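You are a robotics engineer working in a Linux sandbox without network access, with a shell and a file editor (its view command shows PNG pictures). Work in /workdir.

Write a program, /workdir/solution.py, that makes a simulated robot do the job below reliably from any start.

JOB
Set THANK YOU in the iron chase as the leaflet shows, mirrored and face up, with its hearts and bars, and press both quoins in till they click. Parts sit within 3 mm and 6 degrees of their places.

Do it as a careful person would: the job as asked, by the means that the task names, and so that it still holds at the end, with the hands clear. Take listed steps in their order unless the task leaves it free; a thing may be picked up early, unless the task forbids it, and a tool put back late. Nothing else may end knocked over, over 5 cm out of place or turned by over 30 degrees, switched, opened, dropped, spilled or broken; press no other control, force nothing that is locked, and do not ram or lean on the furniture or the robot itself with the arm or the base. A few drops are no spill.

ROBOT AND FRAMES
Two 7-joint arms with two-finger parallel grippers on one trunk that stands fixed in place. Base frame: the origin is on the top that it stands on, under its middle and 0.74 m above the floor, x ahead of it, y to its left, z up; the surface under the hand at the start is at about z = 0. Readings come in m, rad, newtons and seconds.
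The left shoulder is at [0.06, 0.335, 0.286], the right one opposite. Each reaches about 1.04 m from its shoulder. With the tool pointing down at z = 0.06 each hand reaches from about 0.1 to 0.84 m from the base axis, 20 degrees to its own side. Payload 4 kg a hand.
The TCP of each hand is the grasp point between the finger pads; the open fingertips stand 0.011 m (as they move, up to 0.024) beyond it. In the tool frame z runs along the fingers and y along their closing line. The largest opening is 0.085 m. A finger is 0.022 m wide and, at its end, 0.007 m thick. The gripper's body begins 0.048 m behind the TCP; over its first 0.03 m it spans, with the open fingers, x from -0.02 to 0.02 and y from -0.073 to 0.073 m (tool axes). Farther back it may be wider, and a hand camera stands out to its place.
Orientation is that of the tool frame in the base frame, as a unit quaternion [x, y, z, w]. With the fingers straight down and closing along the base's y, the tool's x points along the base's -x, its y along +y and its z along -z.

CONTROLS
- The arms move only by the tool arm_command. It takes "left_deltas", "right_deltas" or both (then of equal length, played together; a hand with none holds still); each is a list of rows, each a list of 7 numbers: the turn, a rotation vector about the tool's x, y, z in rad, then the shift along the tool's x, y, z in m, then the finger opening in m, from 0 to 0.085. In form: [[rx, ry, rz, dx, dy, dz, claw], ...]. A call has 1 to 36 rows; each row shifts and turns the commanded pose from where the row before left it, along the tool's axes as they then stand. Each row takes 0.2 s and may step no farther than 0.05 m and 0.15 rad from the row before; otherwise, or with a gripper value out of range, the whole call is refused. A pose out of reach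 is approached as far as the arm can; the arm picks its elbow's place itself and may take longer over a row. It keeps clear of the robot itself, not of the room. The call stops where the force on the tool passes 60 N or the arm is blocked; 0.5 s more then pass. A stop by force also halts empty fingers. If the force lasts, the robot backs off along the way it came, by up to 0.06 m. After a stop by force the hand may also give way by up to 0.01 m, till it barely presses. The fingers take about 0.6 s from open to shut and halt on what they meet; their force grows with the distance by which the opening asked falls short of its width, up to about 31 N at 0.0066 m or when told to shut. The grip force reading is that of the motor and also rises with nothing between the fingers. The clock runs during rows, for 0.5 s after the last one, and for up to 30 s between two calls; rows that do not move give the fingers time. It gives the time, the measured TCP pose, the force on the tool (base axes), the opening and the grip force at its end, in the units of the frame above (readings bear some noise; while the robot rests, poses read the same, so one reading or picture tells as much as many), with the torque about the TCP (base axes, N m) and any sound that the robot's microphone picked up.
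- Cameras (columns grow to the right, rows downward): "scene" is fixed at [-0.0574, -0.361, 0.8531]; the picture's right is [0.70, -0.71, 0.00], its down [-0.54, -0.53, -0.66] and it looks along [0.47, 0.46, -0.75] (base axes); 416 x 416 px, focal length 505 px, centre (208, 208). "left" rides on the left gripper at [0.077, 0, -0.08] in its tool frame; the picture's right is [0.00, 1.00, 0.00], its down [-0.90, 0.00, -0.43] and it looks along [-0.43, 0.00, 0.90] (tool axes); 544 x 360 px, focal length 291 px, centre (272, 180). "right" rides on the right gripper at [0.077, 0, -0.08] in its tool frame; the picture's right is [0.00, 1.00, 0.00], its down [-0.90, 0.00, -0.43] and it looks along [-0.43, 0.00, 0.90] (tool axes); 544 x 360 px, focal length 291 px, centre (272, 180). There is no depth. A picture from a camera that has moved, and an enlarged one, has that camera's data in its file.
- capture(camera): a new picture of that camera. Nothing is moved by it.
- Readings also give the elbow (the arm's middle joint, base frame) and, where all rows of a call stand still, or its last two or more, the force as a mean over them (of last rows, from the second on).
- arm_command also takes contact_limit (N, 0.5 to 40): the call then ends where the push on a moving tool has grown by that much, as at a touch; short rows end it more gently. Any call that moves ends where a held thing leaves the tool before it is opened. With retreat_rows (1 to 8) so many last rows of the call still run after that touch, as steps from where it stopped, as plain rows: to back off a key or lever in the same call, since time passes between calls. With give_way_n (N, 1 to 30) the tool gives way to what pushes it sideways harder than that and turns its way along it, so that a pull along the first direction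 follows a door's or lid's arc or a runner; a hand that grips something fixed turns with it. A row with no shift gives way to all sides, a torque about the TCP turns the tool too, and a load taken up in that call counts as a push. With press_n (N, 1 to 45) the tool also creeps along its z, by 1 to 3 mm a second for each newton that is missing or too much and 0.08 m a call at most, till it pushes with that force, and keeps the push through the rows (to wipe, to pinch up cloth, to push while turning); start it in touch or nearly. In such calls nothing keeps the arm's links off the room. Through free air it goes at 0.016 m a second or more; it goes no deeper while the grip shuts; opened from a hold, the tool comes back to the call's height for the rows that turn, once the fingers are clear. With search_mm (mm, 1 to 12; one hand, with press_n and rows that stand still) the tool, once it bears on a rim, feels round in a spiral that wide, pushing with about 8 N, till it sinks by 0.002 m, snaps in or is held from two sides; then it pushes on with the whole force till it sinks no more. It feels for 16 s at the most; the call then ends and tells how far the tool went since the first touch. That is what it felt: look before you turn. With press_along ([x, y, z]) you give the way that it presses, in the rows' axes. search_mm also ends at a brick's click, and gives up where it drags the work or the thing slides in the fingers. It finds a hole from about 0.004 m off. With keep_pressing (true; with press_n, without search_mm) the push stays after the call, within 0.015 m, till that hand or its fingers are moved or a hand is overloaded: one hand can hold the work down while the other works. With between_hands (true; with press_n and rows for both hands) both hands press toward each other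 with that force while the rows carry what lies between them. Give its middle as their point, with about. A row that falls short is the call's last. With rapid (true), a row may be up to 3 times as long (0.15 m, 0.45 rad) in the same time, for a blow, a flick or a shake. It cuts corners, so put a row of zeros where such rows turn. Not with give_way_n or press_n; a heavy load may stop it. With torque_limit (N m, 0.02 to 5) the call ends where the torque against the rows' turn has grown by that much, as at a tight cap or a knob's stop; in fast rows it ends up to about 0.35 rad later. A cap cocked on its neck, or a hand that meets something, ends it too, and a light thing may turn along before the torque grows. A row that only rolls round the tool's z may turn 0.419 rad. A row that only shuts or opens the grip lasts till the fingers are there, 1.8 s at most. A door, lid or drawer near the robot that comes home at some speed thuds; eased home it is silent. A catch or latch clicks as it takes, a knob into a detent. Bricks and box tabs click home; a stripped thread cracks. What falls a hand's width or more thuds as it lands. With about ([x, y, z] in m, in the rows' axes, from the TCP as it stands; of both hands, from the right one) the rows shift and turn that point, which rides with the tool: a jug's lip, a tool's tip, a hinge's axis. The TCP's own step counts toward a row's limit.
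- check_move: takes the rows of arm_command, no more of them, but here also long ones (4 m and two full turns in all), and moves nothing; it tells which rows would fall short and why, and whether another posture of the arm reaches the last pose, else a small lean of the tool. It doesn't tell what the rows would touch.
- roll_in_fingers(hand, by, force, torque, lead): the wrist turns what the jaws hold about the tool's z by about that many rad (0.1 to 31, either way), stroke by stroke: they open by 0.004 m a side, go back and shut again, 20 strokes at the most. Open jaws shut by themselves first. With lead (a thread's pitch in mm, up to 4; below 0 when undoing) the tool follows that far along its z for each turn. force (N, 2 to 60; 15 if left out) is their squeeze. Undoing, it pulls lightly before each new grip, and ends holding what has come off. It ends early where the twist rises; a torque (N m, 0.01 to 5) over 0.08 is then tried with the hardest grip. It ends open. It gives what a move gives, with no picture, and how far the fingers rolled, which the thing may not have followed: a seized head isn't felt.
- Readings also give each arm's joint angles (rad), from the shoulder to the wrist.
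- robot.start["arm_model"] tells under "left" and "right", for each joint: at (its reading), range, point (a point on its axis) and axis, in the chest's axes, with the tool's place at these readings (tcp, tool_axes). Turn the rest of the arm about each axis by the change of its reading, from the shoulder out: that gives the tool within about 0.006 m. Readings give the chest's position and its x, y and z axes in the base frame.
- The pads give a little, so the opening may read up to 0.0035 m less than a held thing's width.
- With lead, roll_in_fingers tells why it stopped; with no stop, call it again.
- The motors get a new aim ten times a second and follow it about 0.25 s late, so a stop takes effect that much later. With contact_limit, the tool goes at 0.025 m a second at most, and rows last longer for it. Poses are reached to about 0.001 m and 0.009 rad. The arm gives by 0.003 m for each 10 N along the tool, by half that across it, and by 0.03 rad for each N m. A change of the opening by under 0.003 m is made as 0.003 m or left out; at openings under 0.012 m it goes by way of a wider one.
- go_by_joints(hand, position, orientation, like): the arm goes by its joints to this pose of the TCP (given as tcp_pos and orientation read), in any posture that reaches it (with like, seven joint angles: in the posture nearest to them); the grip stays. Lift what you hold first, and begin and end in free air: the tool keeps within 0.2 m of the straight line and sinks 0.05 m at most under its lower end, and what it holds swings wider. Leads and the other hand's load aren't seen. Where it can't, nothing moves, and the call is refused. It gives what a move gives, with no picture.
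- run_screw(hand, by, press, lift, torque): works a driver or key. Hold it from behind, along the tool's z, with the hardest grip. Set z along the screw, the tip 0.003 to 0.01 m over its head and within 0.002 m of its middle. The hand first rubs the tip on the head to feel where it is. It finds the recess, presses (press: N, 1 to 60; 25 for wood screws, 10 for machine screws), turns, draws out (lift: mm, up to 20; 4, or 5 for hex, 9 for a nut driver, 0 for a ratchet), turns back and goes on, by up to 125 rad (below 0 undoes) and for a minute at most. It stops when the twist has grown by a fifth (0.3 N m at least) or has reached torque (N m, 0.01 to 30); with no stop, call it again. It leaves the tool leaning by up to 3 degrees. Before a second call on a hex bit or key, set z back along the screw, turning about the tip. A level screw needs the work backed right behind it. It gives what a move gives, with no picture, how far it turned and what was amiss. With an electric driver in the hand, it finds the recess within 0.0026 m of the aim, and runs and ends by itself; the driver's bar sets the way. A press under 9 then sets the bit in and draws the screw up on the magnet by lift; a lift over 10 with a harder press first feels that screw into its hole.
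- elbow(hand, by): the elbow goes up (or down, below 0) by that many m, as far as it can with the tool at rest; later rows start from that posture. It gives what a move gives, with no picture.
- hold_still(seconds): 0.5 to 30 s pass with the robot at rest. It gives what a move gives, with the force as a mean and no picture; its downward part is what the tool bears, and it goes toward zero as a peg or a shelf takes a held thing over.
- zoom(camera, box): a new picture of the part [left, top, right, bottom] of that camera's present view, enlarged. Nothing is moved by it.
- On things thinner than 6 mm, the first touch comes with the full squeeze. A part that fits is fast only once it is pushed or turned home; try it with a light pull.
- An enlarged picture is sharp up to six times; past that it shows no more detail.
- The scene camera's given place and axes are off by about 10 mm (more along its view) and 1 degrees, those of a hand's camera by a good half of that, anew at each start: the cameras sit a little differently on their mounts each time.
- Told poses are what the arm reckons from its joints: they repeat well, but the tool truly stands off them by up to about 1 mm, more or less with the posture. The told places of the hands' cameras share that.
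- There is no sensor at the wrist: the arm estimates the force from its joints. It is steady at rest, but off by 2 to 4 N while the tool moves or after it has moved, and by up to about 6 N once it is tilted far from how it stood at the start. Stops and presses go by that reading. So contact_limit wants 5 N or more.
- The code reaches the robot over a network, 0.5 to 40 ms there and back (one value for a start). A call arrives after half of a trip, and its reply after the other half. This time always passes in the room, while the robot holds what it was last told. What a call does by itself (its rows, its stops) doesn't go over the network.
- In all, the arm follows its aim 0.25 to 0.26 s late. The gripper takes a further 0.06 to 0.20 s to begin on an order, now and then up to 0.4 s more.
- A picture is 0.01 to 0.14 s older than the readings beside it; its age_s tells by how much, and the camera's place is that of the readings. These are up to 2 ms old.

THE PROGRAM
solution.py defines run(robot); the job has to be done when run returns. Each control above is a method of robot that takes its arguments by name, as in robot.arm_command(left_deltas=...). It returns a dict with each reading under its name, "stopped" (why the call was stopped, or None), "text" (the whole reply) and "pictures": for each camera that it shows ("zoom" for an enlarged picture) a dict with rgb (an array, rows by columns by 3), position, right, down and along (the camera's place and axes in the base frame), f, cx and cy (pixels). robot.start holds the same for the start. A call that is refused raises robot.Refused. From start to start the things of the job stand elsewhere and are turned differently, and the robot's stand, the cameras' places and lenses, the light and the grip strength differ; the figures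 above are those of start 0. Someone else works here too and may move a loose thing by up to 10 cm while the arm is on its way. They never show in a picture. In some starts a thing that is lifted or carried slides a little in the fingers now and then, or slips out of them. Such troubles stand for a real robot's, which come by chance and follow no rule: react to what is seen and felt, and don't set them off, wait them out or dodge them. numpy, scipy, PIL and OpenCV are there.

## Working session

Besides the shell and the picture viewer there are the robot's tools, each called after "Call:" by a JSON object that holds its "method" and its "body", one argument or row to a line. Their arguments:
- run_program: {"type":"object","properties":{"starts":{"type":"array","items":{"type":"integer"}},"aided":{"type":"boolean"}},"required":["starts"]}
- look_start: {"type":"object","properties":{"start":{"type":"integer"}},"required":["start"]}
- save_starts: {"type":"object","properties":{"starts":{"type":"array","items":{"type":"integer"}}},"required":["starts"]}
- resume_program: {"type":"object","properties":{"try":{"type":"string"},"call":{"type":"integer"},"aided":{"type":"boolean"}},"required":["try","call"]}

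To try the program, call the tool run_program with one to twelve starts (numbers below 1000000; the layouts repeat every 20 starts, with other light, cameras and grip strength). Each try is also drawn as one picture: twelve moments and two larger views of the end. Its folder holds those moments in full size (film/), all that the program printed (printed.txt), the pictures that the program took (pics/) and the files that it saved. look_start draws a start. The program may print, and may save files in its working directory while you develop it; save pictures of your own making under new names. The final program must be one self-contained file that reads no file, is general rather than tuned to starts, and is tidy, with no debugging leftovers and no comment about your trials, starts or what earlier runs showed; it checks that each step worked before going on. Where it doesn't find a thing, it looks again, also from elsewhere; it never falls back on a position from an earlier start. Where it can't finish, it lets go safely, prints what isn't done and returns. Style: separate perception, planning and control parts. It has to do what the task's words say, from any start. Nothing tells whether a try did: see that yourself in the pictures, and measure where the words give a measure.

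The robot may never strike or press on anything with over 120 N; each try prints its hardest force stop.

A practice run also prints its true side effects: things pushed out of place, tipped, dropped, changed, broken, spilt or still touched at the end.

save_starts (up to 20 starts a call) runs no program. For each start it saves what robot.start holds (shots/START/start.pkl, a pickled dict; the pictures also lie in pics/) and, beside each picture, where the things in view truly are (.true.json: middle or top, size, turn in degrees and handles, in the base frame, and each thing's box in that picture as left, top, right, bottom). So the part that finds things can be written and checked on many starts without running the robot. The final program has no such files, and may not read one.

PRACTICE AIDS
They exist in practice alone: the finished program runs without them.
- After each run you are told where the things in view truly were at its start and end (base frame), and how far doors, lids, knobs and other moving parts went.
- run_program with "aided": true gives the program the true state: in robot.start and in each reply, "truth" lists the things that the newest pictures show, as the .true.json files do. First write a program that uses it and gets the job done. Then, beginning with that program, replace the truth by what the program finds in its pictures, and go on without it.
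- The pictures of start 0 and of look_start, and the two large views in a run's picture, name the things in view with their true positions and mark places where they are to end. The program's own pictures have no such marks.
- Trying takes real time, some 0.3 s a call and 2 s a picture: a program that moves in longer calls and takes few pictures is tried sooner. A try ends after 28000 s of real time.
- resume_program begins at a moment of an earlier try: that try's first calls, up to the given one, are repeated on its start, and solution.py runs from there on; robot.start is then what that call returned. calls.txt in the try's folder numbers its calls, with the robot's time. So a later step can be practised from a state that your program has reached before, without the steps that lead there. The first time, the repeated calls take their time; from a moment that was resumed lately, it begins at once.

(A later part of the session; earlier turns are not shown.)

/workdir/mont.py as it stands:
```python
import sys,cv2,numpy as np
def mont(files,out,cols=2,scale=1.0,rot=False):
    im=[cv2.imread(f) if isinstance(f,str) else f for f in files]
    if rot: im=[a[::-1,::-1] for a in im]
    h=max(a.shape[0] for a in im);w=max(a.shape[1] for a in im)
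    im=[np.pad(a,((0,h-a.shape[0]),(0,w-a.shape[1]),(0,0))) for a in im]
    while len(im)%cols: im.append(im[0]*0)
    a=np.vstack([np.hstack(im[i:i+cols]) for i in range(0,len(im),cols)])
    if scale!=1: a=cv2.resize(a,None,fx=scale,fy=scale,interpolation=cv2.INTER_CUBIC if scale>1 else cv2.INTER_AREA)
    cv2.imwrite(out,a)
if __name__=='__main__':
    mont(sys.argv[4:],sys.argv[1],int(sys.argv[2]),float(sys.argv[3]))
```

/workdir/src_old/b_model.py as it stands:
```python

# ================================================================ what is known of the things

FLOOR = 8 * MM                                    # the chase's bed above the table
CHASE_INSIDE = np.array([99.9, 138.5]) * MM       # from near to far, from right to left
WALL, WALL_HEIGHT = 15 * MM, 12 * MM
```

```bash
cd /workdir && ls && wc -l src/*.py *.py && cat src/a_head.py src/b_model.py
```

```text
base.py
build.sh
cal_left.npy
cal_right.npy
cl.py
ctl.py
data.py
dims.py
ex1.py
ex2.py
ex3.py
ex4.py
ex5.py
fitcal.py
glyphs.py
grid.py
leaf.py
lib.py
lib_old.py
mont.py
pics
runs
shots
solution.py
src
src_old
start0
t1.py
t2.py
t3.py
truth.py
v
   121 src/a_head.py
   143 src/b_model.py
   287 src/c_vision.py
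   196 src/d_find.py
    41 base.py
    11 cl.py
    92 ctl.py
    34 data.py
    29 dims.py
    58 ex1.py
    32 ex2.py
    89 ex3.py
    24 ex4.py
    28 ex5.py
    66 fitcal.py
    38 glyphs.py
    19 grid.py
    21 leaf.py
   747 lib.py
   309 lib_old.py
    12 mont.py
   429 solution.py
    18 t1.py
    19 t2.py
    18 t3.py
     6 truth.py
  2887 total
"""Sets THANK YOU, mirrored, in the iron chase and locks it with both quoins.

The parts of this file: geometry, what is known of the things, perception, planning, control, the job.
"""
from dataclasses import dataclass, replace
from functools import cached_property, lru_cache
from itertools import islice, product

import cv2
import numpy as np
from scipy import ndimage
from scipy.optimize import least_squares
from scipy.spatial.transform import Rotation

# ================================================================ geometry

MM = 0.001
AXES = np.eye(3)
UP = AXES[2]
CORNERS = np.array(list(product((-0.5, 0.5), repeat=3)))


def wrap(angle, period=2 * np.pi):
    return (angle + period / 2) % period - period / 2


def turn(rotvec):
    return Rotation.from_rotvec(rotvec).as_matrix()


def rotvec_of(matrix):
    return Rotation.from_matrix(matrix).as_rotvec()


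def spin(yaw):
    c, s = np.cos(yaw), np.sin(yaw)
    return np.array([[c, -s, 0.0], [s, c, 0.0], [0.0, 0.0, 1.0]])


def length(vectors):
    return np.linalg.norm(vectors, axis=-1)


def unit(vectors):
    return vectors / np.maximum(length(vectors), 1e-12)[..., None]


@dataclass(frozen=True, eq=False)
class Pose:
    """A place and a set of axes (the columns of R)."""
    p: np.ndarray
    R: np.ndarray

    def out(self, local):
        return np.asarray(local) @ self.R.T + self.p

    def into(self, points):
        return (np.asarray(points) - self.p) @ self.R

    def __matmul__(self, other):
        return Pose(self.out(other.p), self.R @ other.R)

    def inverse(self):
        return Pose(-self.p @ self.R, self.R.T)

    def shifted(self, by):
        return Pose(self.p + by, self.R)

    def turned(self, by):
        return Pose(self.p, self.R @ by)

    def at_height(self, z):
        return Pose(np.array([self.p[0], self.p[1], z]), self.R)

    def apart(self, other):
        """The distance between the two, seen from above."""
        return length(self.p[:2] - other.p[:2])

    @property
    def yaw(self):
        return float(np.arctan2(self.R[1, 0], self.R[0, 0]))

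    @property
    def tilt(self):
        return float(np.arccos(np.clip(self.R[2, 2], -1, 1)))


def level(x, y, z, yaw=0.0):
    return Pose(np.array([x, y, z], float), spin(yaw))


@dataclass(frozen=True, eq=False)
class Box:
    pose: Pose
    size: np.ndarray

    @property
    def corners(self):
        return self.pose.out(CORNERS * self.size)

    def distance(self, points):
        """How far the points lie outside it; below zero inside."""
        beyond = np.abs(self.pose.into(points)) - self.size / 2
        return length(np.maximum(beyond, 0)) + np.minimum(beyond.max(-1), 0)

    def hides(self, eye, points):
        """Whether it stands between the eye and each point."""
        origin = self.pose.into(eye)
        rays = self.pose.into(points) - origin + 1e-9
        ends = np.array([(side * self.size / 2 - origin) / rays for side in (-1, 1)])
        enter, leave = ends.min(0).max(-1), ends.max(0).min(-1)
        return (enter < leave) & (leave > 0) & (enter < 1)


def box_between(low, high, frame=level(0, 0, 0)):
    low, high = np.array(low, float), np.array(high, float)
    return Box(frame @ level(*(low + high) / 2), np.abs(high - low))


def rectangle(long, wide):
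    return np.array([[1, 1], [-1, 1], [-1, -1], [1, -1]]) * [long / 2, wide / 2]


# ================================================================ what is known of the things
#
# The chase and all parts have the axes of the finished forme as the robot faces it: x to the right, y away, z up.

FLOOR, TRAY_FLOOR, TRAY_RIM = 8 * MM, 5 * MM, 10 * MM      # above the table; FLOOR is the chase's bed
CHASE_INSIDE, CHASE_PLATE = np.array([138.5, 99.9]) * MM, np.array([216, 149]) * MM
WALL, WALL_HEIGHT = 15 * MM, 12 * MM
RELIEF = 2 * MM                                            # of a letter above its block
LEAFLET, LEAFLET_SLOPE = np.array([0.42, 0.297]), np.radians(62)


@dataclass(frozen=True, eq=False)
class Kind:
    name: str
    size: np.ndarray
    material: str
    face: tuple = ()            # outlines of a block's raised letter
    symmetric: bool = True      # the same after half a turn
    slotted: bool = False       # only the side with the slot may be up


def type_block(name, width, face, symmetric=False):
    """The face is given as corners in tenths of a millimetre, with a slash before a hole."""
    outlines = [np.array([xy.split(",") for xy in outline.split()], float) * MM / 10 for outline in face.split("/")]
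    return Kind(name, np.array([width, 25.4, 21.3]) * MM, "type", tuple(outlines), symmetric)


BLOCKS = {kind.name: kind for kind in (
    type_block("heart", 18.5, "0,-72 16,-52 66,-4 77,19 77,42 66,61 47,73 21,71 0,47 -21,71 -47,73 -66,61 -77,42 "
                              "-77,19 -66,-4 -16,-52"),
    type_block("A", 21.9, "-55,-111 -37,-55 37,-55 55,-111 95,-111 23,111 -23,111 -95,-111 / -25,-18 0,68 25,-18"),
    type_block("E", 17.1, "70,111 -64,111 -64,75 34,75 34,20 -56,20 -56,-16 34,-16 34,-75 -70,-75 -70,-111 70,-111"),
    type_block("H", 20.5, "87,111 45,111 45,23 -45,23 -45,111 -87,111 -87,-111 -45,-111 -45,-16 45,-16 45,-111 "
                          "87,-111"),
    type_block("K", 19.6, "-39,-111 24,-7 45,-28 45,-111 83,-111 83,111 45,111 45,17 -34,111 -76,111 -1,18 -83,-111"),
    type_block("N", 21.1, "-38,-111 50,52 50,-111 90,-111 90,111 38,111 -50,-52 -50,111 -90,111 -90,-111", True),
    type_block("O", 22.5, "97,20 87,58 68,88 42,106 0,113 -42,106 -68,88 -87,58 -97,20 -97,-20 -87,-58 -68,-88 "
                          "-42,-106 0,-113 42,-106 68,-88 87,-58 97,-20 / 56,-17 49,-46 33,-67 0,-77 -33,-67 -49,-46 "
                          "-56,-17 -56,17 -49,46 -33,67 0,77 33,67 49,46 56,17", True),
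    type_block("R", 19.2, "-39,-111 3,-26 43,-26 43,-111 80,-111 80,111 -25,110 -49,100 -63,84 -72,55 -69,24 -60,1 "
                          "-35,-20 -80,-111 / -34,31 -35,51 -27,69 -8,75 43,75 43,11 -10,11 -25,17"),
    type_block("S", 17.5, "43,-102 62,-84 73,-52 40,-46 30,-67 0,-78 -24,-74 -37,-61 -38,-40 -26,-24 35,-5 51,7 63,26 "
                          "64,59 58,83 40,101 -6,111 -40,103 -56,92 -67,57 -36,51 -21,75 9,78 29,67 31,43 14,29 "
                          "-33,14 -59,-1 -72,-28 -72,-58 -63,-85 -47,-101 -22,-111 15,-111", True),
    type_block("T", 18.0, "18,-111 18,73 75,73 75,111 -75,111 -75,73 -18,73 -18,-111"),
    type_block("U", 20.1, "0,-111 35,-104 64,-86 85,-46 85,111 44,111 44,-40 31,-66 0,-75 -31,-66 -44,-40 -44,111 "
                          "-85,111 -85,-46 -64,-86 -35,-104"),
    type_block("Y", 21.5, "21,-19 92,111 48,111 0,19 -48,111 -92,111 -21,-19 -21,-111 21,-111"))}
LONG_BAR = Kind("long bar", np.array([101.2, 12, 14.8]) * MM, "wood")
SIDE_BAR = Kind("side bar", np.array([11.9, 74.8, 14.8]) * MM, "steel")
BRASS_QUOIN = Kind("brass quoin", np.array([55.6, 22.8, 20]) * MM, "brass", slotted=True)
STEEL_QUOIN = Kind("steel quoin", np.array([22.8, 39.8, 20]) * MM, "steel", slotted=True)
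FURNITURE = (LONG_BAR, SIDE_BAR, BRASS_QUOIN, STEEL_QUOIN)


@dataclass(frozen=True, eq=False)
class Part:
    """A part and the pose of its body's middle."""
    kind: Kind
    pose: Pose

    @property
    def box(self):
        relief = RELIEF if self.kind.face else 0.0
        return Box(self.pose @ level(0, 0, relief / 2), self.kind.size + UP * relief)

    @property
    def foot(self):
        return self.box.corners[:, 2].min()

    @property
    def upright(self):
        return self.pose.tilt < 0.12

    def resting_at(self, height):
        return replace(self, pose=self.pose.shifted(UP * (height - self.foot)))


@dataclass(frozen=True, eq=False)
class Slot:
    """Where a part belongs in the chase."""
    kind: Kind
    pose: Pose


def lay_out_forme():
    """The slots in the order of the leaflet's steps, packed into the far left corner."""
    slots = []
    left, far = CHASE_INSIDE * [-0.5, 0.5]

    def put(kind, x, y):
        slots.append(Slot(kind, level(x + kind.size[0] / 2, y - kind.size[1] / 2, kind.size[2] / 2)))

    y = far
    for row in (("K", "N", "A", "H", "T"), ("heart", "U", "O", "Y", "heart")):
        for kind, x in zip(map(BLOCKS.get, row), np.cumsum([left] + [BLOCKS[name].size[0] for name in row])):
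            put(kind, x, y)
        y -= BLOCKS["K"].size[1]
        put(LONG_BAR, left, y)
        y -= LONG_BAR.size[1]
    x = left + LONG_BAR.size[0]
    put(SIDE_BAR, x, far)
    x += SIDE_BAR.size[0]
    put(BRASS_QUOIN, left + 51.4 * MM - BRASS_QUOIN.size[0] / 2, (y - far + BRASS_QUOIN.size[1]) / 2)
    put(STEEL_QUOIN, (x - left - STEEL_QUOIN.size[0]) / 2, far - 38 * MM + STEEL_QUOIN.size[1] / 2)
    return slots


FORME = lay_out_forme()

# The hand, in the tool's axes.
OPEN = 0.085
PAD, TIP, FINGER = 22 * MM, 6.4 * MM, 12.2 * MM     # a finger's width; its thickness at the tip and farther up
TIP_LENGTH = 6.5 * MM
WRIST = 0.31                                        # from the TCP back to the wrist's bend
LENS = np.array([0.077, 0.0, -0.08])
LENS_TILT = np.arcsin(0.43)


def tip_reach(opening):
    """How far the fingertips stand beyond the TCP."""
    return float(np.interp(opening, [0.025, 0.04, 0.06, 0.085], [0.024, 0.0225, 0.019, 0.011]))


def finger_boxes(opening):
    tip, inner = tip_reach(opening), opening / 2
    return [box_between((-PAD / 2, side * inner, tip - back), (PAD / 2, side * (inner + thick), tip - front))
            for side in (-1, 1) for thick, front, back in ((TIP, 0, TIP_LENGTH), (FINGER, TIP_LENGTH, 0.04))]


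def linkage_boxes(opening):
    inner, wide = opening / 2, 0.052 + opening / 4
    return [box for side in (-1, 1) for box in (
        box_between((-0.014, side * inner, -0.04), (0.014, side * (inner + 0.03), tip_reach(opening) - 0.04)),
        box_between((-0.02, side * inner, -0.08), (0.02, side * wide, -0.04)))]


HAND_BODY = [box_between((-0.03, -0.04, -0.08), (0.03, 0.04, -0.05)),
             box_between((-0.043, -0.043, -WRIST), (0.043, 0.043, -0.08)),
             box_between((0.043, -0.025, -0.11), (0.097, 0.025, -0.075)),
             box_between((0.043, -0.048, -0.185), (0.09, 0.048, -0.145))]
```

```bash
cd /workdir && cat src/c_vision.py
```

```text
# ================================================================ perception: pictures and edges

BRIGHT, YELLOW, RED = np.array([[0.5, 0.5, 0], [0, 1, -1], [1, -1, 0]], np.float32)     # weights of R, G and B
SHIFT_AND_YAW, WITH_HEIGHT, ALL_WAYS = np.eye(6)[[0, 1, 5]], np.eye(6)[[0, 1, 2, 5]], np.eye(6)


class Camera:
    """What has been learnt about a hand's camera: how it truly sits, and its colour cast."""

    def __init__(self):
        self.mount = level(0, 0, 0)
        self.white = np.ones(3, np.float32)


class View:
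    """One picture with the geometry to go between its pixels and the base frame."""

    def __init__(self, picture, camera, tool, opening):
        u, _, vt = np.linalg.svd(np.array([picture["right"], picture["down"], picture["along"]]).T)
        self.told = Pose(np.array(picture["position"], float), u @ vt)
        self.camera, self.tool, self.opening, self.raw = camera, tool, opening, picture["rgb"]
        self.f, self.centre = picture["f"], np.array([picture["cx"], picture["cy"]])
        self.size = np.array(self.raw.shape[1::-1])

    @property
    def pose(self):
        return self.told @ self.camera.mount

    @cached_property
    def smooth(self):
        return cv2.GaussianBlur(self.raw.astype(np.float32), (0, 0), 0.6)

    @cached_property
    def clear(self):
        """The pixels that the hand's own fingers leave free."""
        mask = np.ones(self.raw.shape[:2], np.uint8)
        for box in finger_boxes(self.opening) + linkage_boxes(self.opening):
            hull = cv2.convexHull(self.project(self.tool.out(box.corners)).astype(np.int32))
            cv2.fillConvexPoly(mask, hull, 0)
        return mask > 0

    def project(self, points, pose=None):
        local = (pose or self.pose).into(points)
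        return local[..., :2] / np.maximum(local[..., 2:], MM) * self.f + self.centre

    def pixel_size(self, points):
        return np.maximum(self.pose.into(points)[..., 2], MM) / self.f

    def shows(self, pixels, margin=2):
        within = np.all((pixels > margin) & (pixels < self.size - margin), axis=-1)
        at = np.clip(pixels, 0, self.size - 1).astype(int)
        return within & self.clear[at[..., 1], at[..., 0]]

    def share_of(self, points):
        return float(self.shows(self.project(points)).mean())

    def colours_at(self, pixels):
        """White-balanced colours at a two-dimensional array of pixel positions."""
        at = np.clip(pixels - 0.5, -1e4, 1e4).astype(np.float32)
        colours = cv2.remap(self.smooth, at[..., 0], at[..., 1], cv2.INTER_CUBIC, borderMode=cv2.BORDER_REPLICATE)
        return np.maximum(colours, 0) / self.camera.white

    def plan(self, frame, half, cell):
        """The picture laid flat on the frame's x-y plane (x along columns, y along rows), and where it is valid."""
        nx, ny = (int(round(h / cell)) for h in half)
        grid = np.zeros((2 * ny + 1, 2 * nx + 1, 3))
        grid[..., 0], grid[..., 1] = np.meshgrid(np.arange(-nx, nx + 1), np.arange(-ny, ny + 1))
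        pixels = self.project(frame.out(grid * cell))
        return self.colours_at(pixels), self.shows(pixels)

    def ground(self, pixel, height):
        """The point at that height which the pixel shows."""
        ray = self.pose.R @ np.r_[(pixel - self.centre) / self.f, 1]
        return self.pose.p + ray * (height - self.pose.p[2]) / min(ray[2], -0.2)


def neutral_colour(views):
    """The colour that the grey table takes in these views, scaled to a mean of one."""
    pixels = np.vstack([v.raw[::4, ::4][v.clear[::4, ::4]] for v in views]) + 1.0
    pixels = pixels[pixels.mean(1) > np.percentile(pixels.mean(1), 20)]
    return np.median(pixels / pixels.mean(1, keepdims=True), axis=0).astype(np.float32)


def box_means(image, size, cell):
    """For every pixel, the image's mean over a box of this size (m) round it."""
    return cv2.blur(image, tuple(2 * int(s / cell / 2) + 1 for s in size))


def at_offset(image, offset, cell):
    """For every pixel, the image's value this far (m) from it."""
    return np.roll(image, [-int(round(o / cell)) for o in offset], axis=(1, 0))


def peaks(scores, least, spacing):
    """The (row, column) of the local maxima over that score, the highest first."""
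    found = np.argwhere((scores == ndimage.maximum_filter(scores, spacing)) & (scores > least))
    return found[np.argsort(-scores[tuple(found.T)])]


class Prism:
    """Upright walls on closed outlines, whose inside lies to their left.

    The tone is the colour that grows across an edge on the way out; without one, any change counts.
    A dark prism shows only as a silhouette, so its foot is seen where a wall faces the eye.
    """

    def __init__(self, outlines, top, tone=None, dark_down_to=None, spacing=1.5 * MM):
        points, along, sides = [], [], []
        for outline in outlines:
            for a, b in zip(outline, np.roll(outline, -1, axis=0)):
                count = max(int(length(b - a) / spacing) - 1, 1)
                points += [a + (b - a) * (k + 1) / (count + 1) for k in range(count)]
                along += [unit(b - a)] * count
                sides += [sides[-1] + 1 if sides else 0] * count
        self.points, self.along = np.c_[points, np.full(len(points), top)], np.c_[along, np.zeros(len(along))]
        self.outward, self.sides, self.tone = np.cross(self.along, UP), np.array(sides), tone
        self.depth = 0.0 if dark_down_to is None else top - dark_down_to

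    def edges(self, eye):
        facing = np.sum((eye - self.points) * self.outward, axis=1) > 0
        return self.points - np.outer(facing, UP * self.depth)


@dataclass
class Trace:
    """A prism's points and the edges found for them in one view."""
    view: View
    prism: Prism
    points: np.ndarray
    pixels: np.ndarray
    normals: np.ndarray
    pixel_size: np.ndarray
    seen: np.ndarray
    weights: np.ndarray

    def errors(self, pose, eye=None):
        """How far the points lie off their edges, in mm."""
        off = self.view.project(pose.out(self.points), eye) - self.pixels
        return np.sum(off * self.normals, axis=1) * self.pixel_size / MM

    def hits(self, pose):
        return self.weights * np.exp(-(self.errors(pose) / (0.3 + 0.5 * self.pixel_size / MM)) ** 2)


def trace_edges(view, prism, pose, reach, screens=()):
    """Seeks each of the prism's edges in the view, within reach (m) of where the pose puts it."""
    points = prism.edges(pose.into(view.pose.p))
    placed = pose.out(points)
    pixels, pixel_size = view.project(placed), view.pixel_size(placed)
    normals = unit(view.project(placed + MM * prism.along @ pose.R.T) - pixels)[:, ::-1] * [1, -1]
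    normals *= np.sign(np.sum((view.project(placed + MM * prism.outward @ pose.R.T) - pixels) * normals, 1))[:, None]
    span = float(np.clip(reach / np.median(pixel_size), 2.0, 40))
    steps, stride = np.linspace(-span, span, 2 * int(1.5 * span) + 3, retstep=True)
    colours = view.colours_at(pixels[:, None] + normals[:, None] * steps[:, None])
    slope = np.gradient(colours, stride, axis=1) / (colours.mean((1, 2), keepdims=True) + 30)
    slope = np.sqrt(np.mean(slope ** 2, axis=2)) if prism.tone is None else slope @ prism.tone
    best = np.clip(np.argmax(slope * np.exp(-0.7 * (steps / span) ** 2), axis=1), 1, len(steps) - 2)
    before, peak, after = (slope[np.arange(len(best)), best + k] for k in (-1, 0, 1))
    nudge = (before - after) / np.minimum(2 * (before - 2 * peak + after), -1e-9)
    seen = view.shows(pixels, 1 + span)
    for screen in screens:
        seen &= ~screen.hides(view.pose.p, placed)
    offset = steps[best] + stride * np.clip(nudge, -1.5, 1.5)
    weights = np.clip(peak / 0.03, 0, 1) * (np.abs(nudge) < 1.5) * seen
    return Trace(view, prism, points, pixels + normals * offset[:, None], normals, pixel_size, seen, weights)


def nudged(pose, change):
    """The pose shifted by change[:3] (mm) and turned by change[3:] (0.02 rad), both in the base's axes."""
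    return Pose(pose.p + MM * change[:3], turn(0.02 * change[3:]) @ pose.R)


def fit_edges(views, prisms, pose, reaches, ways=SHIFT_AND_YAW, screens=()):
    """Moves the pose, in the given ways, till the prisms' edges lie on those of the views. Gives it and the traces."""
    for reach in reaches:
        traces = [trace_edges(view, prism, pose, reach * MM, screens) for view in views for prism in prisms]
        weights = np.concatenate([t.weights / (0.5 + t.pixel_size / MM) for t in traces]) ** 2
        errors, *others = (np.concatenate([t.errors(moved) for t in traces])
                           for moved in [pose] + [nudged(pose, way) for way in ways])
        slopes, change = (np.array(others) - errors).T, np.zeros(len(ways))
        for _ in range(6):
            trusted = slopes.T * weights / (1 + ((errors + slopes @ change) / (0.3 * reach)) ** 2)
            change = np.linalg.solve(trusted @ slopes + 0.02 * np.eye(len(ways)), -trusted @ errors)
        pose = nudged(pose, change @ ways)
    return pose, traces


def support(traces, pose, side=None):
    """The share of the points in view (all, or those of one side) that lie on a clear edge."""
    hits = np.concatenate([t.hits(pose)[t.seen & ((t.prism.sides == side) | (side is None))] for t in traces])
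    return float(hits.mean()) if len(hits) else 0.0


# ================================================================ perception: the chase, the cameras, the leaflet

CHASE_FRAME = Prism((rectangle(*(CHASE_INSIDE + 2 * WALL)), rectangle(*CHASE_INSIDE)[::-1]), WALL_HEIGHT, BRIGHT,
                    dark_down_to=0.0, spacing=6 * MM)
LEAFLET_SHEET = Prism((rectangle(*LEAFLET),), 0.0, -BRIGHT, spacing=25 * MM)
FACING_ROBOT = -np.pi / 2


def chase_scores(view, frame, half, cell):
    """For each place in the frame's plane: how much darker a chase's walls are there than what borders them."""
    colours, valid = view.plan(frame, half, cell)
    flat = np.log(colours.mean(2) + 8)
    scores = np.zeros_like(flat)
    for axis in (0, 1):
        order = slice(None, None, 1 - 2 * axis)
        means = box_means(flat, (7 * MM, 25 * MM)[order], cell)
        for side, run in product((-1, 1), np.array([-0.38, 0.0, 0.38]) * CHASE_INSIDE[1 - axis]):
            wall, inner, outer = (at_offset(means, (side * (CHASE_INSIDE[axis] / 2 + off), run)[order], cell)
                                  for off in (WALL / 2, -9 * MM, WALL + 8 * MM))
            contrast = np.minimum(inner, outer + 0.2) - wall
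            seen = at_offset(valid, (side * (CHASE_INSIDE[axis] / 2 + WALL), run)[order], cell)
            scores += np.sign(contrast) * np.sqrt(np.abs(contrast)) * seen
    return scores


def match_chase(view, around, half, yaws, cell=2 * MM):
    """The best place for the chase in one view, within half (m) of a pose."""
    best, found = -np.inf, around
    for yaw in yaws:
        frame = level(*around.p[:2], FLOOR + WALL_HEIGHT, around.yaw + yaw)
        rim = int(0.1 / cell)
        scores = cv2.GaussianBlur(chase_scores(view, frame, (half + 0.1, half + 0.1), cell), (0, 0), 1.5)
        scores = scores[rim:-rim, rim:-rim]
        row, column = np.unravel_index(scores.argmax(), scores.shape)
        if scores.max() > best:
            place = frame.out(np.r_[(np.array([column, row]) - len(scores) // 2) * cell, 0])
            best, found = scores.max(), level(*place[:2], FLOOR, frame.yaw)
    return found


def find_chase(view):
    """The chase as this one view shows it, or None."""
    ahead = level(*view.ground(view.centre, FLOOR), FACING_ROBOT)
    rough = match_chase(view, ahead, 0.3, np.radians(np.arange(-48, 49, 6)), 3 * MM)
    pose, traces = fit_edges([view], [CHASE_FRAME], rough, (7, 5, 3, 1.5, 1), WITH_HEIGHT)
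    found = support(traces, pose) * traces[0].seen.mean() > 0.6 and abs(pose.p[2] - FLOOR) < 0.025
    return pose.at_height(FLOOR) if found else None


def calibrate(camera, views, chase):
    """Finds the camera's mount and the chase together, from views of it from several sides. Gives the chase."""
    traces = []
    for view in views:
        rough = match_chase(view, chase, 0.03, [0.0])
        pose, (trace,) = fit_edges([view], [CHASE_FRAME], rough, (6, 4, 2.5, 1.5), WITH_HEIGHT)
        if support([trace], pose) > 0.5 and trace.seen.mean() > 0.6:
            traces.append(trace)
    if len(traces) < 4:
        return None
    for reach in (1.5, 0.8, 0.8):
        def moved(change):
            mount = camera.mount @ Pose(MM * change[:3], turn(0.005 * change[3:6]))
            return mount, nudged(chase, change[6:] @ SHIFT_AND_YAW)

        def errors(change):
            mount, pose = moved(change)
            return np.concatenate([t.errors(pose, t.view.told @ mount) * t.weights for t in traces])
        camera.mount, chase = moved(least_squares(errors, np.zeros(9), loss="soft_l1", f_scale=0.3).x)
        traces = [trace_edges(view, CHASE_FRAME, chase, reach * MM) for view in views]
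    return chase if support(traces, chase) > 0.6 else None


def leaflet_at(foot):
    """The pose of the leaflet's sheet when the middle of its lower edge lies there."""
    return foot.turned(turn([LEAFLET_SLOPE, 0, 0])) @ level(0, LEAFLET[1] / 2, 0)


def find_leaflet(views, chase):
    """The pose of the leaflet's sheet, which stands somewhere behind the chase; or None."""
    places = chase.at_height(0).out([(x, y, 0) for x in np.arange(-0.3, 0.3, 0.012) for y in np.arange(0.05, 0.4, 0.01)])
    best, rough = -np.inf, None
    for yaw in chase.yaw + np.radians(np.arange(-20, 21, 4)):
        sheet, scores = leaflet_at(level(0, 0, 0, yaw)), np.zeros(len(places))
        for view in views:
            inner, outer = (view.project(places[:, None] + sheet.out(LEAFLET_SHEET.points + off * LEAFLET_SHEET.outward))
                            for off in (-0.008, 0.014))
            contrast = np.log((view.colours_at(inner).mean(2) + 8) / (view.colours_at(outer).mean(2) + 8))
            scores += np.sum(np.clip(contrast, -0.3, 0.3) * view.shows(inner) * view.shows(outer), axis=1)
        if scores.max() > best:
            best, rough = scores.max(), sheet.shifted(places[scores.argmax()])
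    pose, traces = fit_edges(views, [LEAFLET_SHEET], rough, (15, 10, 6, 4))
    return pose if sum(t.hits(pose).sum() for t in traces) > 15 else None
```

```bash
cd /workdir && cat src/d_find.py data.py t2.py
```

```text
# ================================================================ perception: the parts

PATCH = 37                                      # side of a block's template, in mm
BLOCK_YAWS = np.radians(np.arange(0, 360, 7.5))


def looks_like(material, colours):
    """How well each colour suits the material, from 0 to 1."""
    mean = colours.mean(-1) + 15
    yellow, red = colours @ YELLOW / mean, colours @ RED / mean
    margin = {"type": np.minimum(yellow - 0.14, yellow - 0.7 * red),
              "wood": np.minimum(red - 0.1, red - 0.9 * yellow),
              "brass": np.minimum(yellow - 0.1, yellow - 1.5 * red),
              "steel": 0.16 - np.maximum(np.abs(yellow), np.abs(red))}[material]
    return np.clip(margin / 0.08, 0, 1)


@lru_cache
def block_templates():
    """For each block and yaw: the bare wood on its top, with zero mean and unit length, and the pixels that count."""
    labels, templates, masks = list(product(BLOCKS.values(), BLOCK_YAWS)), [], []

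    def painted(outlines, yaw):
        canvas = np.zeros((4 * PATCH, 4 * PATCH), np.float32)
        corners = [np.round((o @ spin(yaw)[:2, :2].T / MM * 4 + 2 * PATCH - 0.5) * 8).astype(np.int32) for o in outlines]
        return cv2.resize(cv2.fillPoly(canvas, corners, 1.0, shift=3), (PATCH, PATCH), interpolation=cv2.INTER_AREA)

    for kind, yaw in labels:
        wood = cv2.GaussianBlur(painted([rectangle(*kind.size[:2]), *kind.face], yaw), (0, 0), 0.9).ravel()
        mask = painted([rectangle(*kind.size[:2] + 4 * MM)], yaw).ravel() > 0.5
        templates.append(unit((wood - wood[mask].mean()) * mask))
        masks.append(mask)
    return labels, np.array(templates, np.float32), np.array(masks, np.float32)


def read_block(yellow, row, column, play=7):
    """The block that best explains a plan (1 mm cells) near that cell: its match, kind, yaw and offset (m)."""
    labels, templates, masks = block_templates()
    reach = PATCH // 2 + play
    patch = cv2.getRectSubPix(yellow, (2 * reach + 1,) * 2, (float(column), float(row)))
    windows = np.lib.stride_tricks.sliding_window_view(patch, (PATCH, PATCH)).reshape(-1, PATCH ** 2)
    spread = windows ** 2 @ masks.T - (windows @ masks.T) ** 2 / masks.sum(1)
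    matches = windows @ templates.T / np.sqrt(np.maximum(spread, 1.0))
    window, label = np.unravel_index(matches.argmax(), matches.shape)
    return (matches.max(), *labels[label], (np.array(divmod(window, 2 * play + 1))[::-1] - play) * MM)


def plan_of(view, height, cell, screens):
    """A square plan of what the view shows at that height: its frame, its colours and where it is valid."""
    middle = view.ground(view.size * [0.5, 0.4], height)
    half = min(1.25 * view.size[0] / 2 * view.pixel_size(middle), 0.4)
    frame = level(*middle)
    colours, valid = view.plan(frame, (half, half), cell)
    for screen in screens:
        steps = np.linspace(-half, half, 100)
        grid = np.dstack([*np.meshgrid(steps, steps), np.zeros((100, 100))])
        valid &= cv2.resize(screen.hides(view.pose.p, frame.out(grid)).astype(np.uint8), valid.shape) == 0
    return frame, colours, valid


def sight_blocks(view, screens):
    """Guesses at upright blocks in one view, each with its score."""
    height = TRAY_FLOOR / 2 + BLOCKS["K"].size[2] + RELIEF / 2
    frame, colours, valid = plan_of(view, height, MM, screens)
    yellow = np.ascontiguousarray(colours @ YELLOW)
    wood = looks_like("type", colours) * valid
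    spread = np.minimum(*(ndimage.minimum_filter1d(box_means(wood, (24 * MM, 9 * MM)[::order], MM), 13, axis)
                          for order, axis in ((1, 0), (-1, 1))))
    for row, column in peaks(cv2.GaussianBlur(spread, (0, 0), 4), 0.12, 15)[:40]:
        match, kind, yaw, offset = read_block(yellow, row, column)
        if match > 0.6:
            top = frame.out(np.r_[(np.array([column, row]) - len(valid) // 2) * MM + offset, 0])
            yield match, Part(kind, level(*top[:2], height - (kind.size[2] + RELIEF) / 2, yaw))


def sight_boxes(view, kinds, screens, cell=1.5 * MM):
    """Guesses at plain boxes of these kinds in one view, each with its score."""
    height = TRAY_FLOOR / 2 + np.mean([kind.size[2] for kind in kinds])
    frame, colours, valid = plan_of(view, height, cell, screens)
    logs, middle = np.log(colours + 15), len(valid) // 2
    suits = {m: (looks_like(m, colours) * valid).astype(np.float32) for m in {kind.material for kind in kinds}}
    best = {kind: np.zeros((2, *valid.shape), np.float32) for kind in kinds}
    for degrees in range(0, 90, 5):
        def turned(image, by=degrees):
            return cv2.warpAffine(image, cv2.getRotationMatrix2D((middle, middle), by, 1), valid.shape)
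        flat, seen = turned(logs), turned(valid.astype(np.float32)) > 0.99
        slopes = [np.sqrt(cv2.transform(cv2.Sobel(cv2.blur(flat, size), -1, *way, scale=1 / 8) ** 2, np.ones((1, 3)) / 3))
                  for way, size in (((1, 0), (1, 3)), ((0, 1), (3, 1)))]
        edges = [np.clip((slopes[k] - slopes[1 - k]) / 0.05, 0, 1) * seen for k in (0, 1)]
        for kind, order in product(kinds, (1, -1)):
            size = kind.size[:2][::order]
            score = box_means(turned(suits[kind.material]), size * 0.7, cell)
            score *= 1 - box_means(np.maximum(*edges), np.maximum(size - 9 * MM, 0), cell)
            for axis in (0, 1):
                sides = box_means(edges[axis], size * (1 - AXES[axis, :2]) * 0.85, cell)
                offset = size * AXES[axis, :2] / 2
                score *= np.sqrt(np.abs(at_offset(sides, offset, cell) * at_offset(sides, -offset, cell)))
            score = turned(score, -degrees)
            better = score > best[kind][0]
            best[kind][0][better], best[kind][1][better] = score[better], degrees + 45 * (1 - order)
    for kind, (scores, degrees) in best.items():
        for row, column in peaks(scores, 0.12, 13)[:4]:
            top = frame.out(np.r_[(np.array([column, row]) - middle) * cell, 0])
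            pose = level(*top[:2], height - kind.size[2] / 2, np.radians(degrees[row, column]))
            yield scores[row, column], Part(kind, pose)


@lru_cache
def prisms_of(kind):
    """The edges on a part's top: of its body, and of its letter if it has one."""
    top = kind.size[2] / 2
    body = Prism([rectangle(*kind.size[:2])], top, {"type": -YELLOW, "wood": -RED}.get(kind.material, -BRIGHT))
    return [body] + ([Prism(kind.face, top + RELIEF, YELLOW, dark_down_to=top)] if kind.face else [])


def top_colours(view, part, across=(-0.3, 0.3)):
    """Colours along lines on the part's top that run its long way, at these shares of its width."""
    order = 1 if part.kind.size[0] > part.kind.size[1] else -1
    points = [[(*(run, off)[::order], 0.5) for run in np.linspace(-0.28, 0.28, 9)] for off in across]
    return view.colours_at(view.project(part.pose.out(np.array(points) * part.kind.size)))


def shows_slot(view, part):
    shades = top_colours(view, part, np.arange(-8, 9) / 40).mean((1, 2))
    return shades[5:-5].min() < 0.85 * shades[[0, -1]].min()


def proof(part, traces):
    """How surely the traces of one view show this part at its pose, from 0 to 1."""
    if part.kind.face:
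        return min(support(traces[1:], part.pose), 0.3 + support(traces[:1], part.pose))
    view, sides = traces[0].view, [support(traces, part.pose, side) for side in range(4)]
    colour = looks_like(part.kind.material, top_colours(view, part)).mean()
    slot = not part.kind.slotted or shows_slot(view, part)
    return min(np.mean(sides), min(sides) + 0.35, colour + 0.3) * slot


@dataclass(frozen=True, eq=False)
class Sighting:
    sure: float
    part: Part
    view: View

    def slid_to(self, foot):
        """The part moved along the line of sight to its top, till it rests at that height."""
        ray = self.part.pose.out(UP * self.part.kind.size[2] / 2) - self.view.pose.p
        return replace(self.part, pose=self.part.pose.shifted(ray * (foot - self.part.foot) / ray[2]))


def fit_part(part, view, reaches, ways=SHIFT_AND_YAW, screens=()):
    pose, traces = fit_edges([view], prisms_of(part.kind), part.pose, reaches, ways, screens)
    fitted = replace(part, pose=pose)
    return Sighting(proof(fitted, traces), fitted, view)


def in_sight(part, view, screens=()):
    return view.share_of(part.box.corners[1::2]) > 0.7 and not any(s.hides(view.pose.p, part.pose.p) for s in screens)


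def settle(guess, views, floors):
    """Fits a guess in each view, and rests it on the floor for which the views agree best. Gives a sighting."""
    rough = sorted((fit_part(guess, view, (4, 2.5, 1.5)) for view in views), key=lambda s: -s.sure)
    results = []
    for floor in floors:
        fits = [fit_part(s.slid_to(floor), s.view, (1.5, 0.8)) for s in rough if s.sure >= 0.75 * rough[0].sure]
        weights = np.array([(s.sure + 0.01) / s.view.pixel_size(guess.pose.p) for s in fits]) ** 2
        places = np.array([s.part.pose.p for s in fits])
        place = np.average(places, 0, weights)
        yaw = guess.pose.yaw + np.average([wrap(s.part.pose.yaw - guess.pose.yaw) for s in fits], 0, weights)
        merit = np.average([s.sure for s in fits], 0, weights) - 0.1 * length(places - place).mean() / MM
        sure = max(s.sure for s in fits)
        results.append((merit, Sighting(sure, Part(guess.kind, level(*place, yaw)), fits[0].view)))
    return max(results, key=lambda result: result[0])[1]


def overlap(a, b):
    return min(a.box.distance(b.pose.p), b.box.distance(a.pose.p)) < 2 * MM


def find_parts(views, floors_at, screens, known=()):
    """Sightings of the upright parts in the views, other than the known ones; the surest first."""
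    guesses = [guess for view in views
               for guess in (*sight_blocks(view, screens), *sight_boxes(view, FURNITURE, screens))]
    found = []
    for _, guess in sorted(guesses, key=lambda g: -g[0]):
        settled = [s.part for s in found if s.sure > (0.65 if s.part.kind is guess.kind else 0.85)]
        showing = sorted((v for v in views if in_sight(guess, v, screens)), key=lambda v: length(v.pose.p - guess.pose.p))
        if showing and not any(overlap(guess, part) for part in (*known, *settled)):
            found.append(settle(guess, showing[:4], floors_at(guess.pose.p)))
    kept = []
    for sighting in sorted(found, key=lambda s: -s.sure):
        if sighting.sure > 0.5 and not any(overlap(sighting.part, other.part) for other in kept):
            kept.append(sighting)
    return kept
from lib import *
import pickle,glob,os
from mont import mont
np.set_printoptions(precision=2,suppress=True,linewidth=200)
c_,s_=np.cos(LENS_TILT),np.sin(LENS_TILT)
MOUNT=Pose(LENS,np.array([[0,1,0],[-c_,0,-s_],[-s_,0,c_]]).T)
def mkview(p,cam,opening=0.085):
    v=View(p,cam,None,opening);v.tool=v.told@MOUNT.inverse();return v
NAMES={'heart block':BLOCKS['heart'],'long bar':LONG_BAR,'side bar':SIDE_BAR,'long brass quoin':BRASS_QUOIN,'short steel quoin':STEEL_QUOIN}
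NAMES.update({f'letter {k.lower()} block':v for k,v in BLOCKS.items()})
def true_part(t):
    k=NAMES[t['name']];return Part(k,level(*t['centre'][:2],t['foot_top_z'][0]+k.size[2]/2,np.radians(t['yaw']+(90 if k is SIDE_BAR else 0))))
def load(s):
    D=pickle.load(open(sorted(glob.glob(f'/workdir/runs/008_start{s}/data.pkl'))[-1],'rb'))
    C={h:Camera() for h in('left','right')};ch={}
    cf=f'/workdir/v/calb{s}.pkl'
    S=[mkview(p,C[h]) for h,p,q in D['survey']];T=[mkview(p,C[h]) for h,p in D['tiles']];K=[mkview(p,C[h]) for h,p in D['cal']]
    for h in C: C[h].white=neutral_colour([v for v in S if v.camera is C[h]])
    if os.path.exists(cf):
        m,ch=pickle.load(open(cf,'rb'))
        for h in C: C[h].mount=m[h]
    else:
        for h in C:
            F=[(v,find_chase(v)) for v in S if v.camera is C[h]];F=[f for f in F if f[1]]
            ch[h]=calibrate(C[h],[v for v in K if v.camera is C[h]]+[f[0] for f in F],F[0][1])
        pickle.dump(({h:C[h].mount for h in C},ch),open(cf,'wb'))
    st=pickle.load(open(f'/workdir/shots/{s}/start.pkl','rb'))
    Z=[mkview(st['pictures'][h],C[h]) for h in C]
    return dict(S=S,T=T,K=K,C=C,Z=Z,chase=ch,truth=list(D['truth'].values()),D=D)
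def draw(v,pts,im=None,col=(0,0,255),z=1):
    im=cv2.resize(v.raw[...,::-1],None,fx=z,fy=z) if im is None else im
    for p in v.project(pts)*z:
        if np.abs(p).max()<5000: cv2.circle(im,tuple(int(a) for a in p),1,col,-1)
    return im
from data import *
import time,sys
class Leaf:
    def __init__(s,pose): s.b=box_between((-.215,-.15,-.02),(.215,.15,0),pose)
    def hides(s,e,p): return s.b.hides(e,p)
for s in map(int,sys.argv[1:]):
    d=load(s);ch=d['chase']['left'];t0=time.time()
    lf=[Leaf(find_leaflet(d['Z']+d['S'][4::6],ch))];t1=time.time()
    floors=lambda p:[FLOOR] if np.all(np.abs(ch.into(p)[:2])<CHASE_PLATE/2) else [0,TRAY_FLOOR]
    F=[(x.sure,x.part) for x in find_parts(d['S'],floors,lf)]
    T=[true_part(t) for t in d['truth'] if t['name'] in NAMES];o=[];used=set();E=[]
    for t in T:
        m=[(c,p) for c,p in F if p.pose.apart(t.pose)<0.01]
        if not m: o.append(f'MISS:{t.kind.name}@{t.pose.p[:2]}');continue
        c,p=m[0];used.add(p);dy=np.degrees(wrap(p.pose.yaw-t.pose.yaw,np.pi if t.kind.symmetric else 2*np.pi));e=(p.pose.p-t.pose.p)*1e3
        if p.kind is not t.kind or abs(dy)>3 or np.abs(e).max()>3 or c<0.65: o.append(f'{t.kind.name}->{p.kind.name} {c:.2f} {e} {dy:.0f}')
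        E.append(c)
    o+=[f'EXTRA:{p.kind.name} {c:.2f} {p.pose.p}' for c,p in F if p not in used and not(p.kind.name in 'ERS' and c>.65)]
    print(s,'t %.1f %.1f'%(t1-t0,time.time()-t1),'med %.2f'%np.median(E),'; '.join(o))
```

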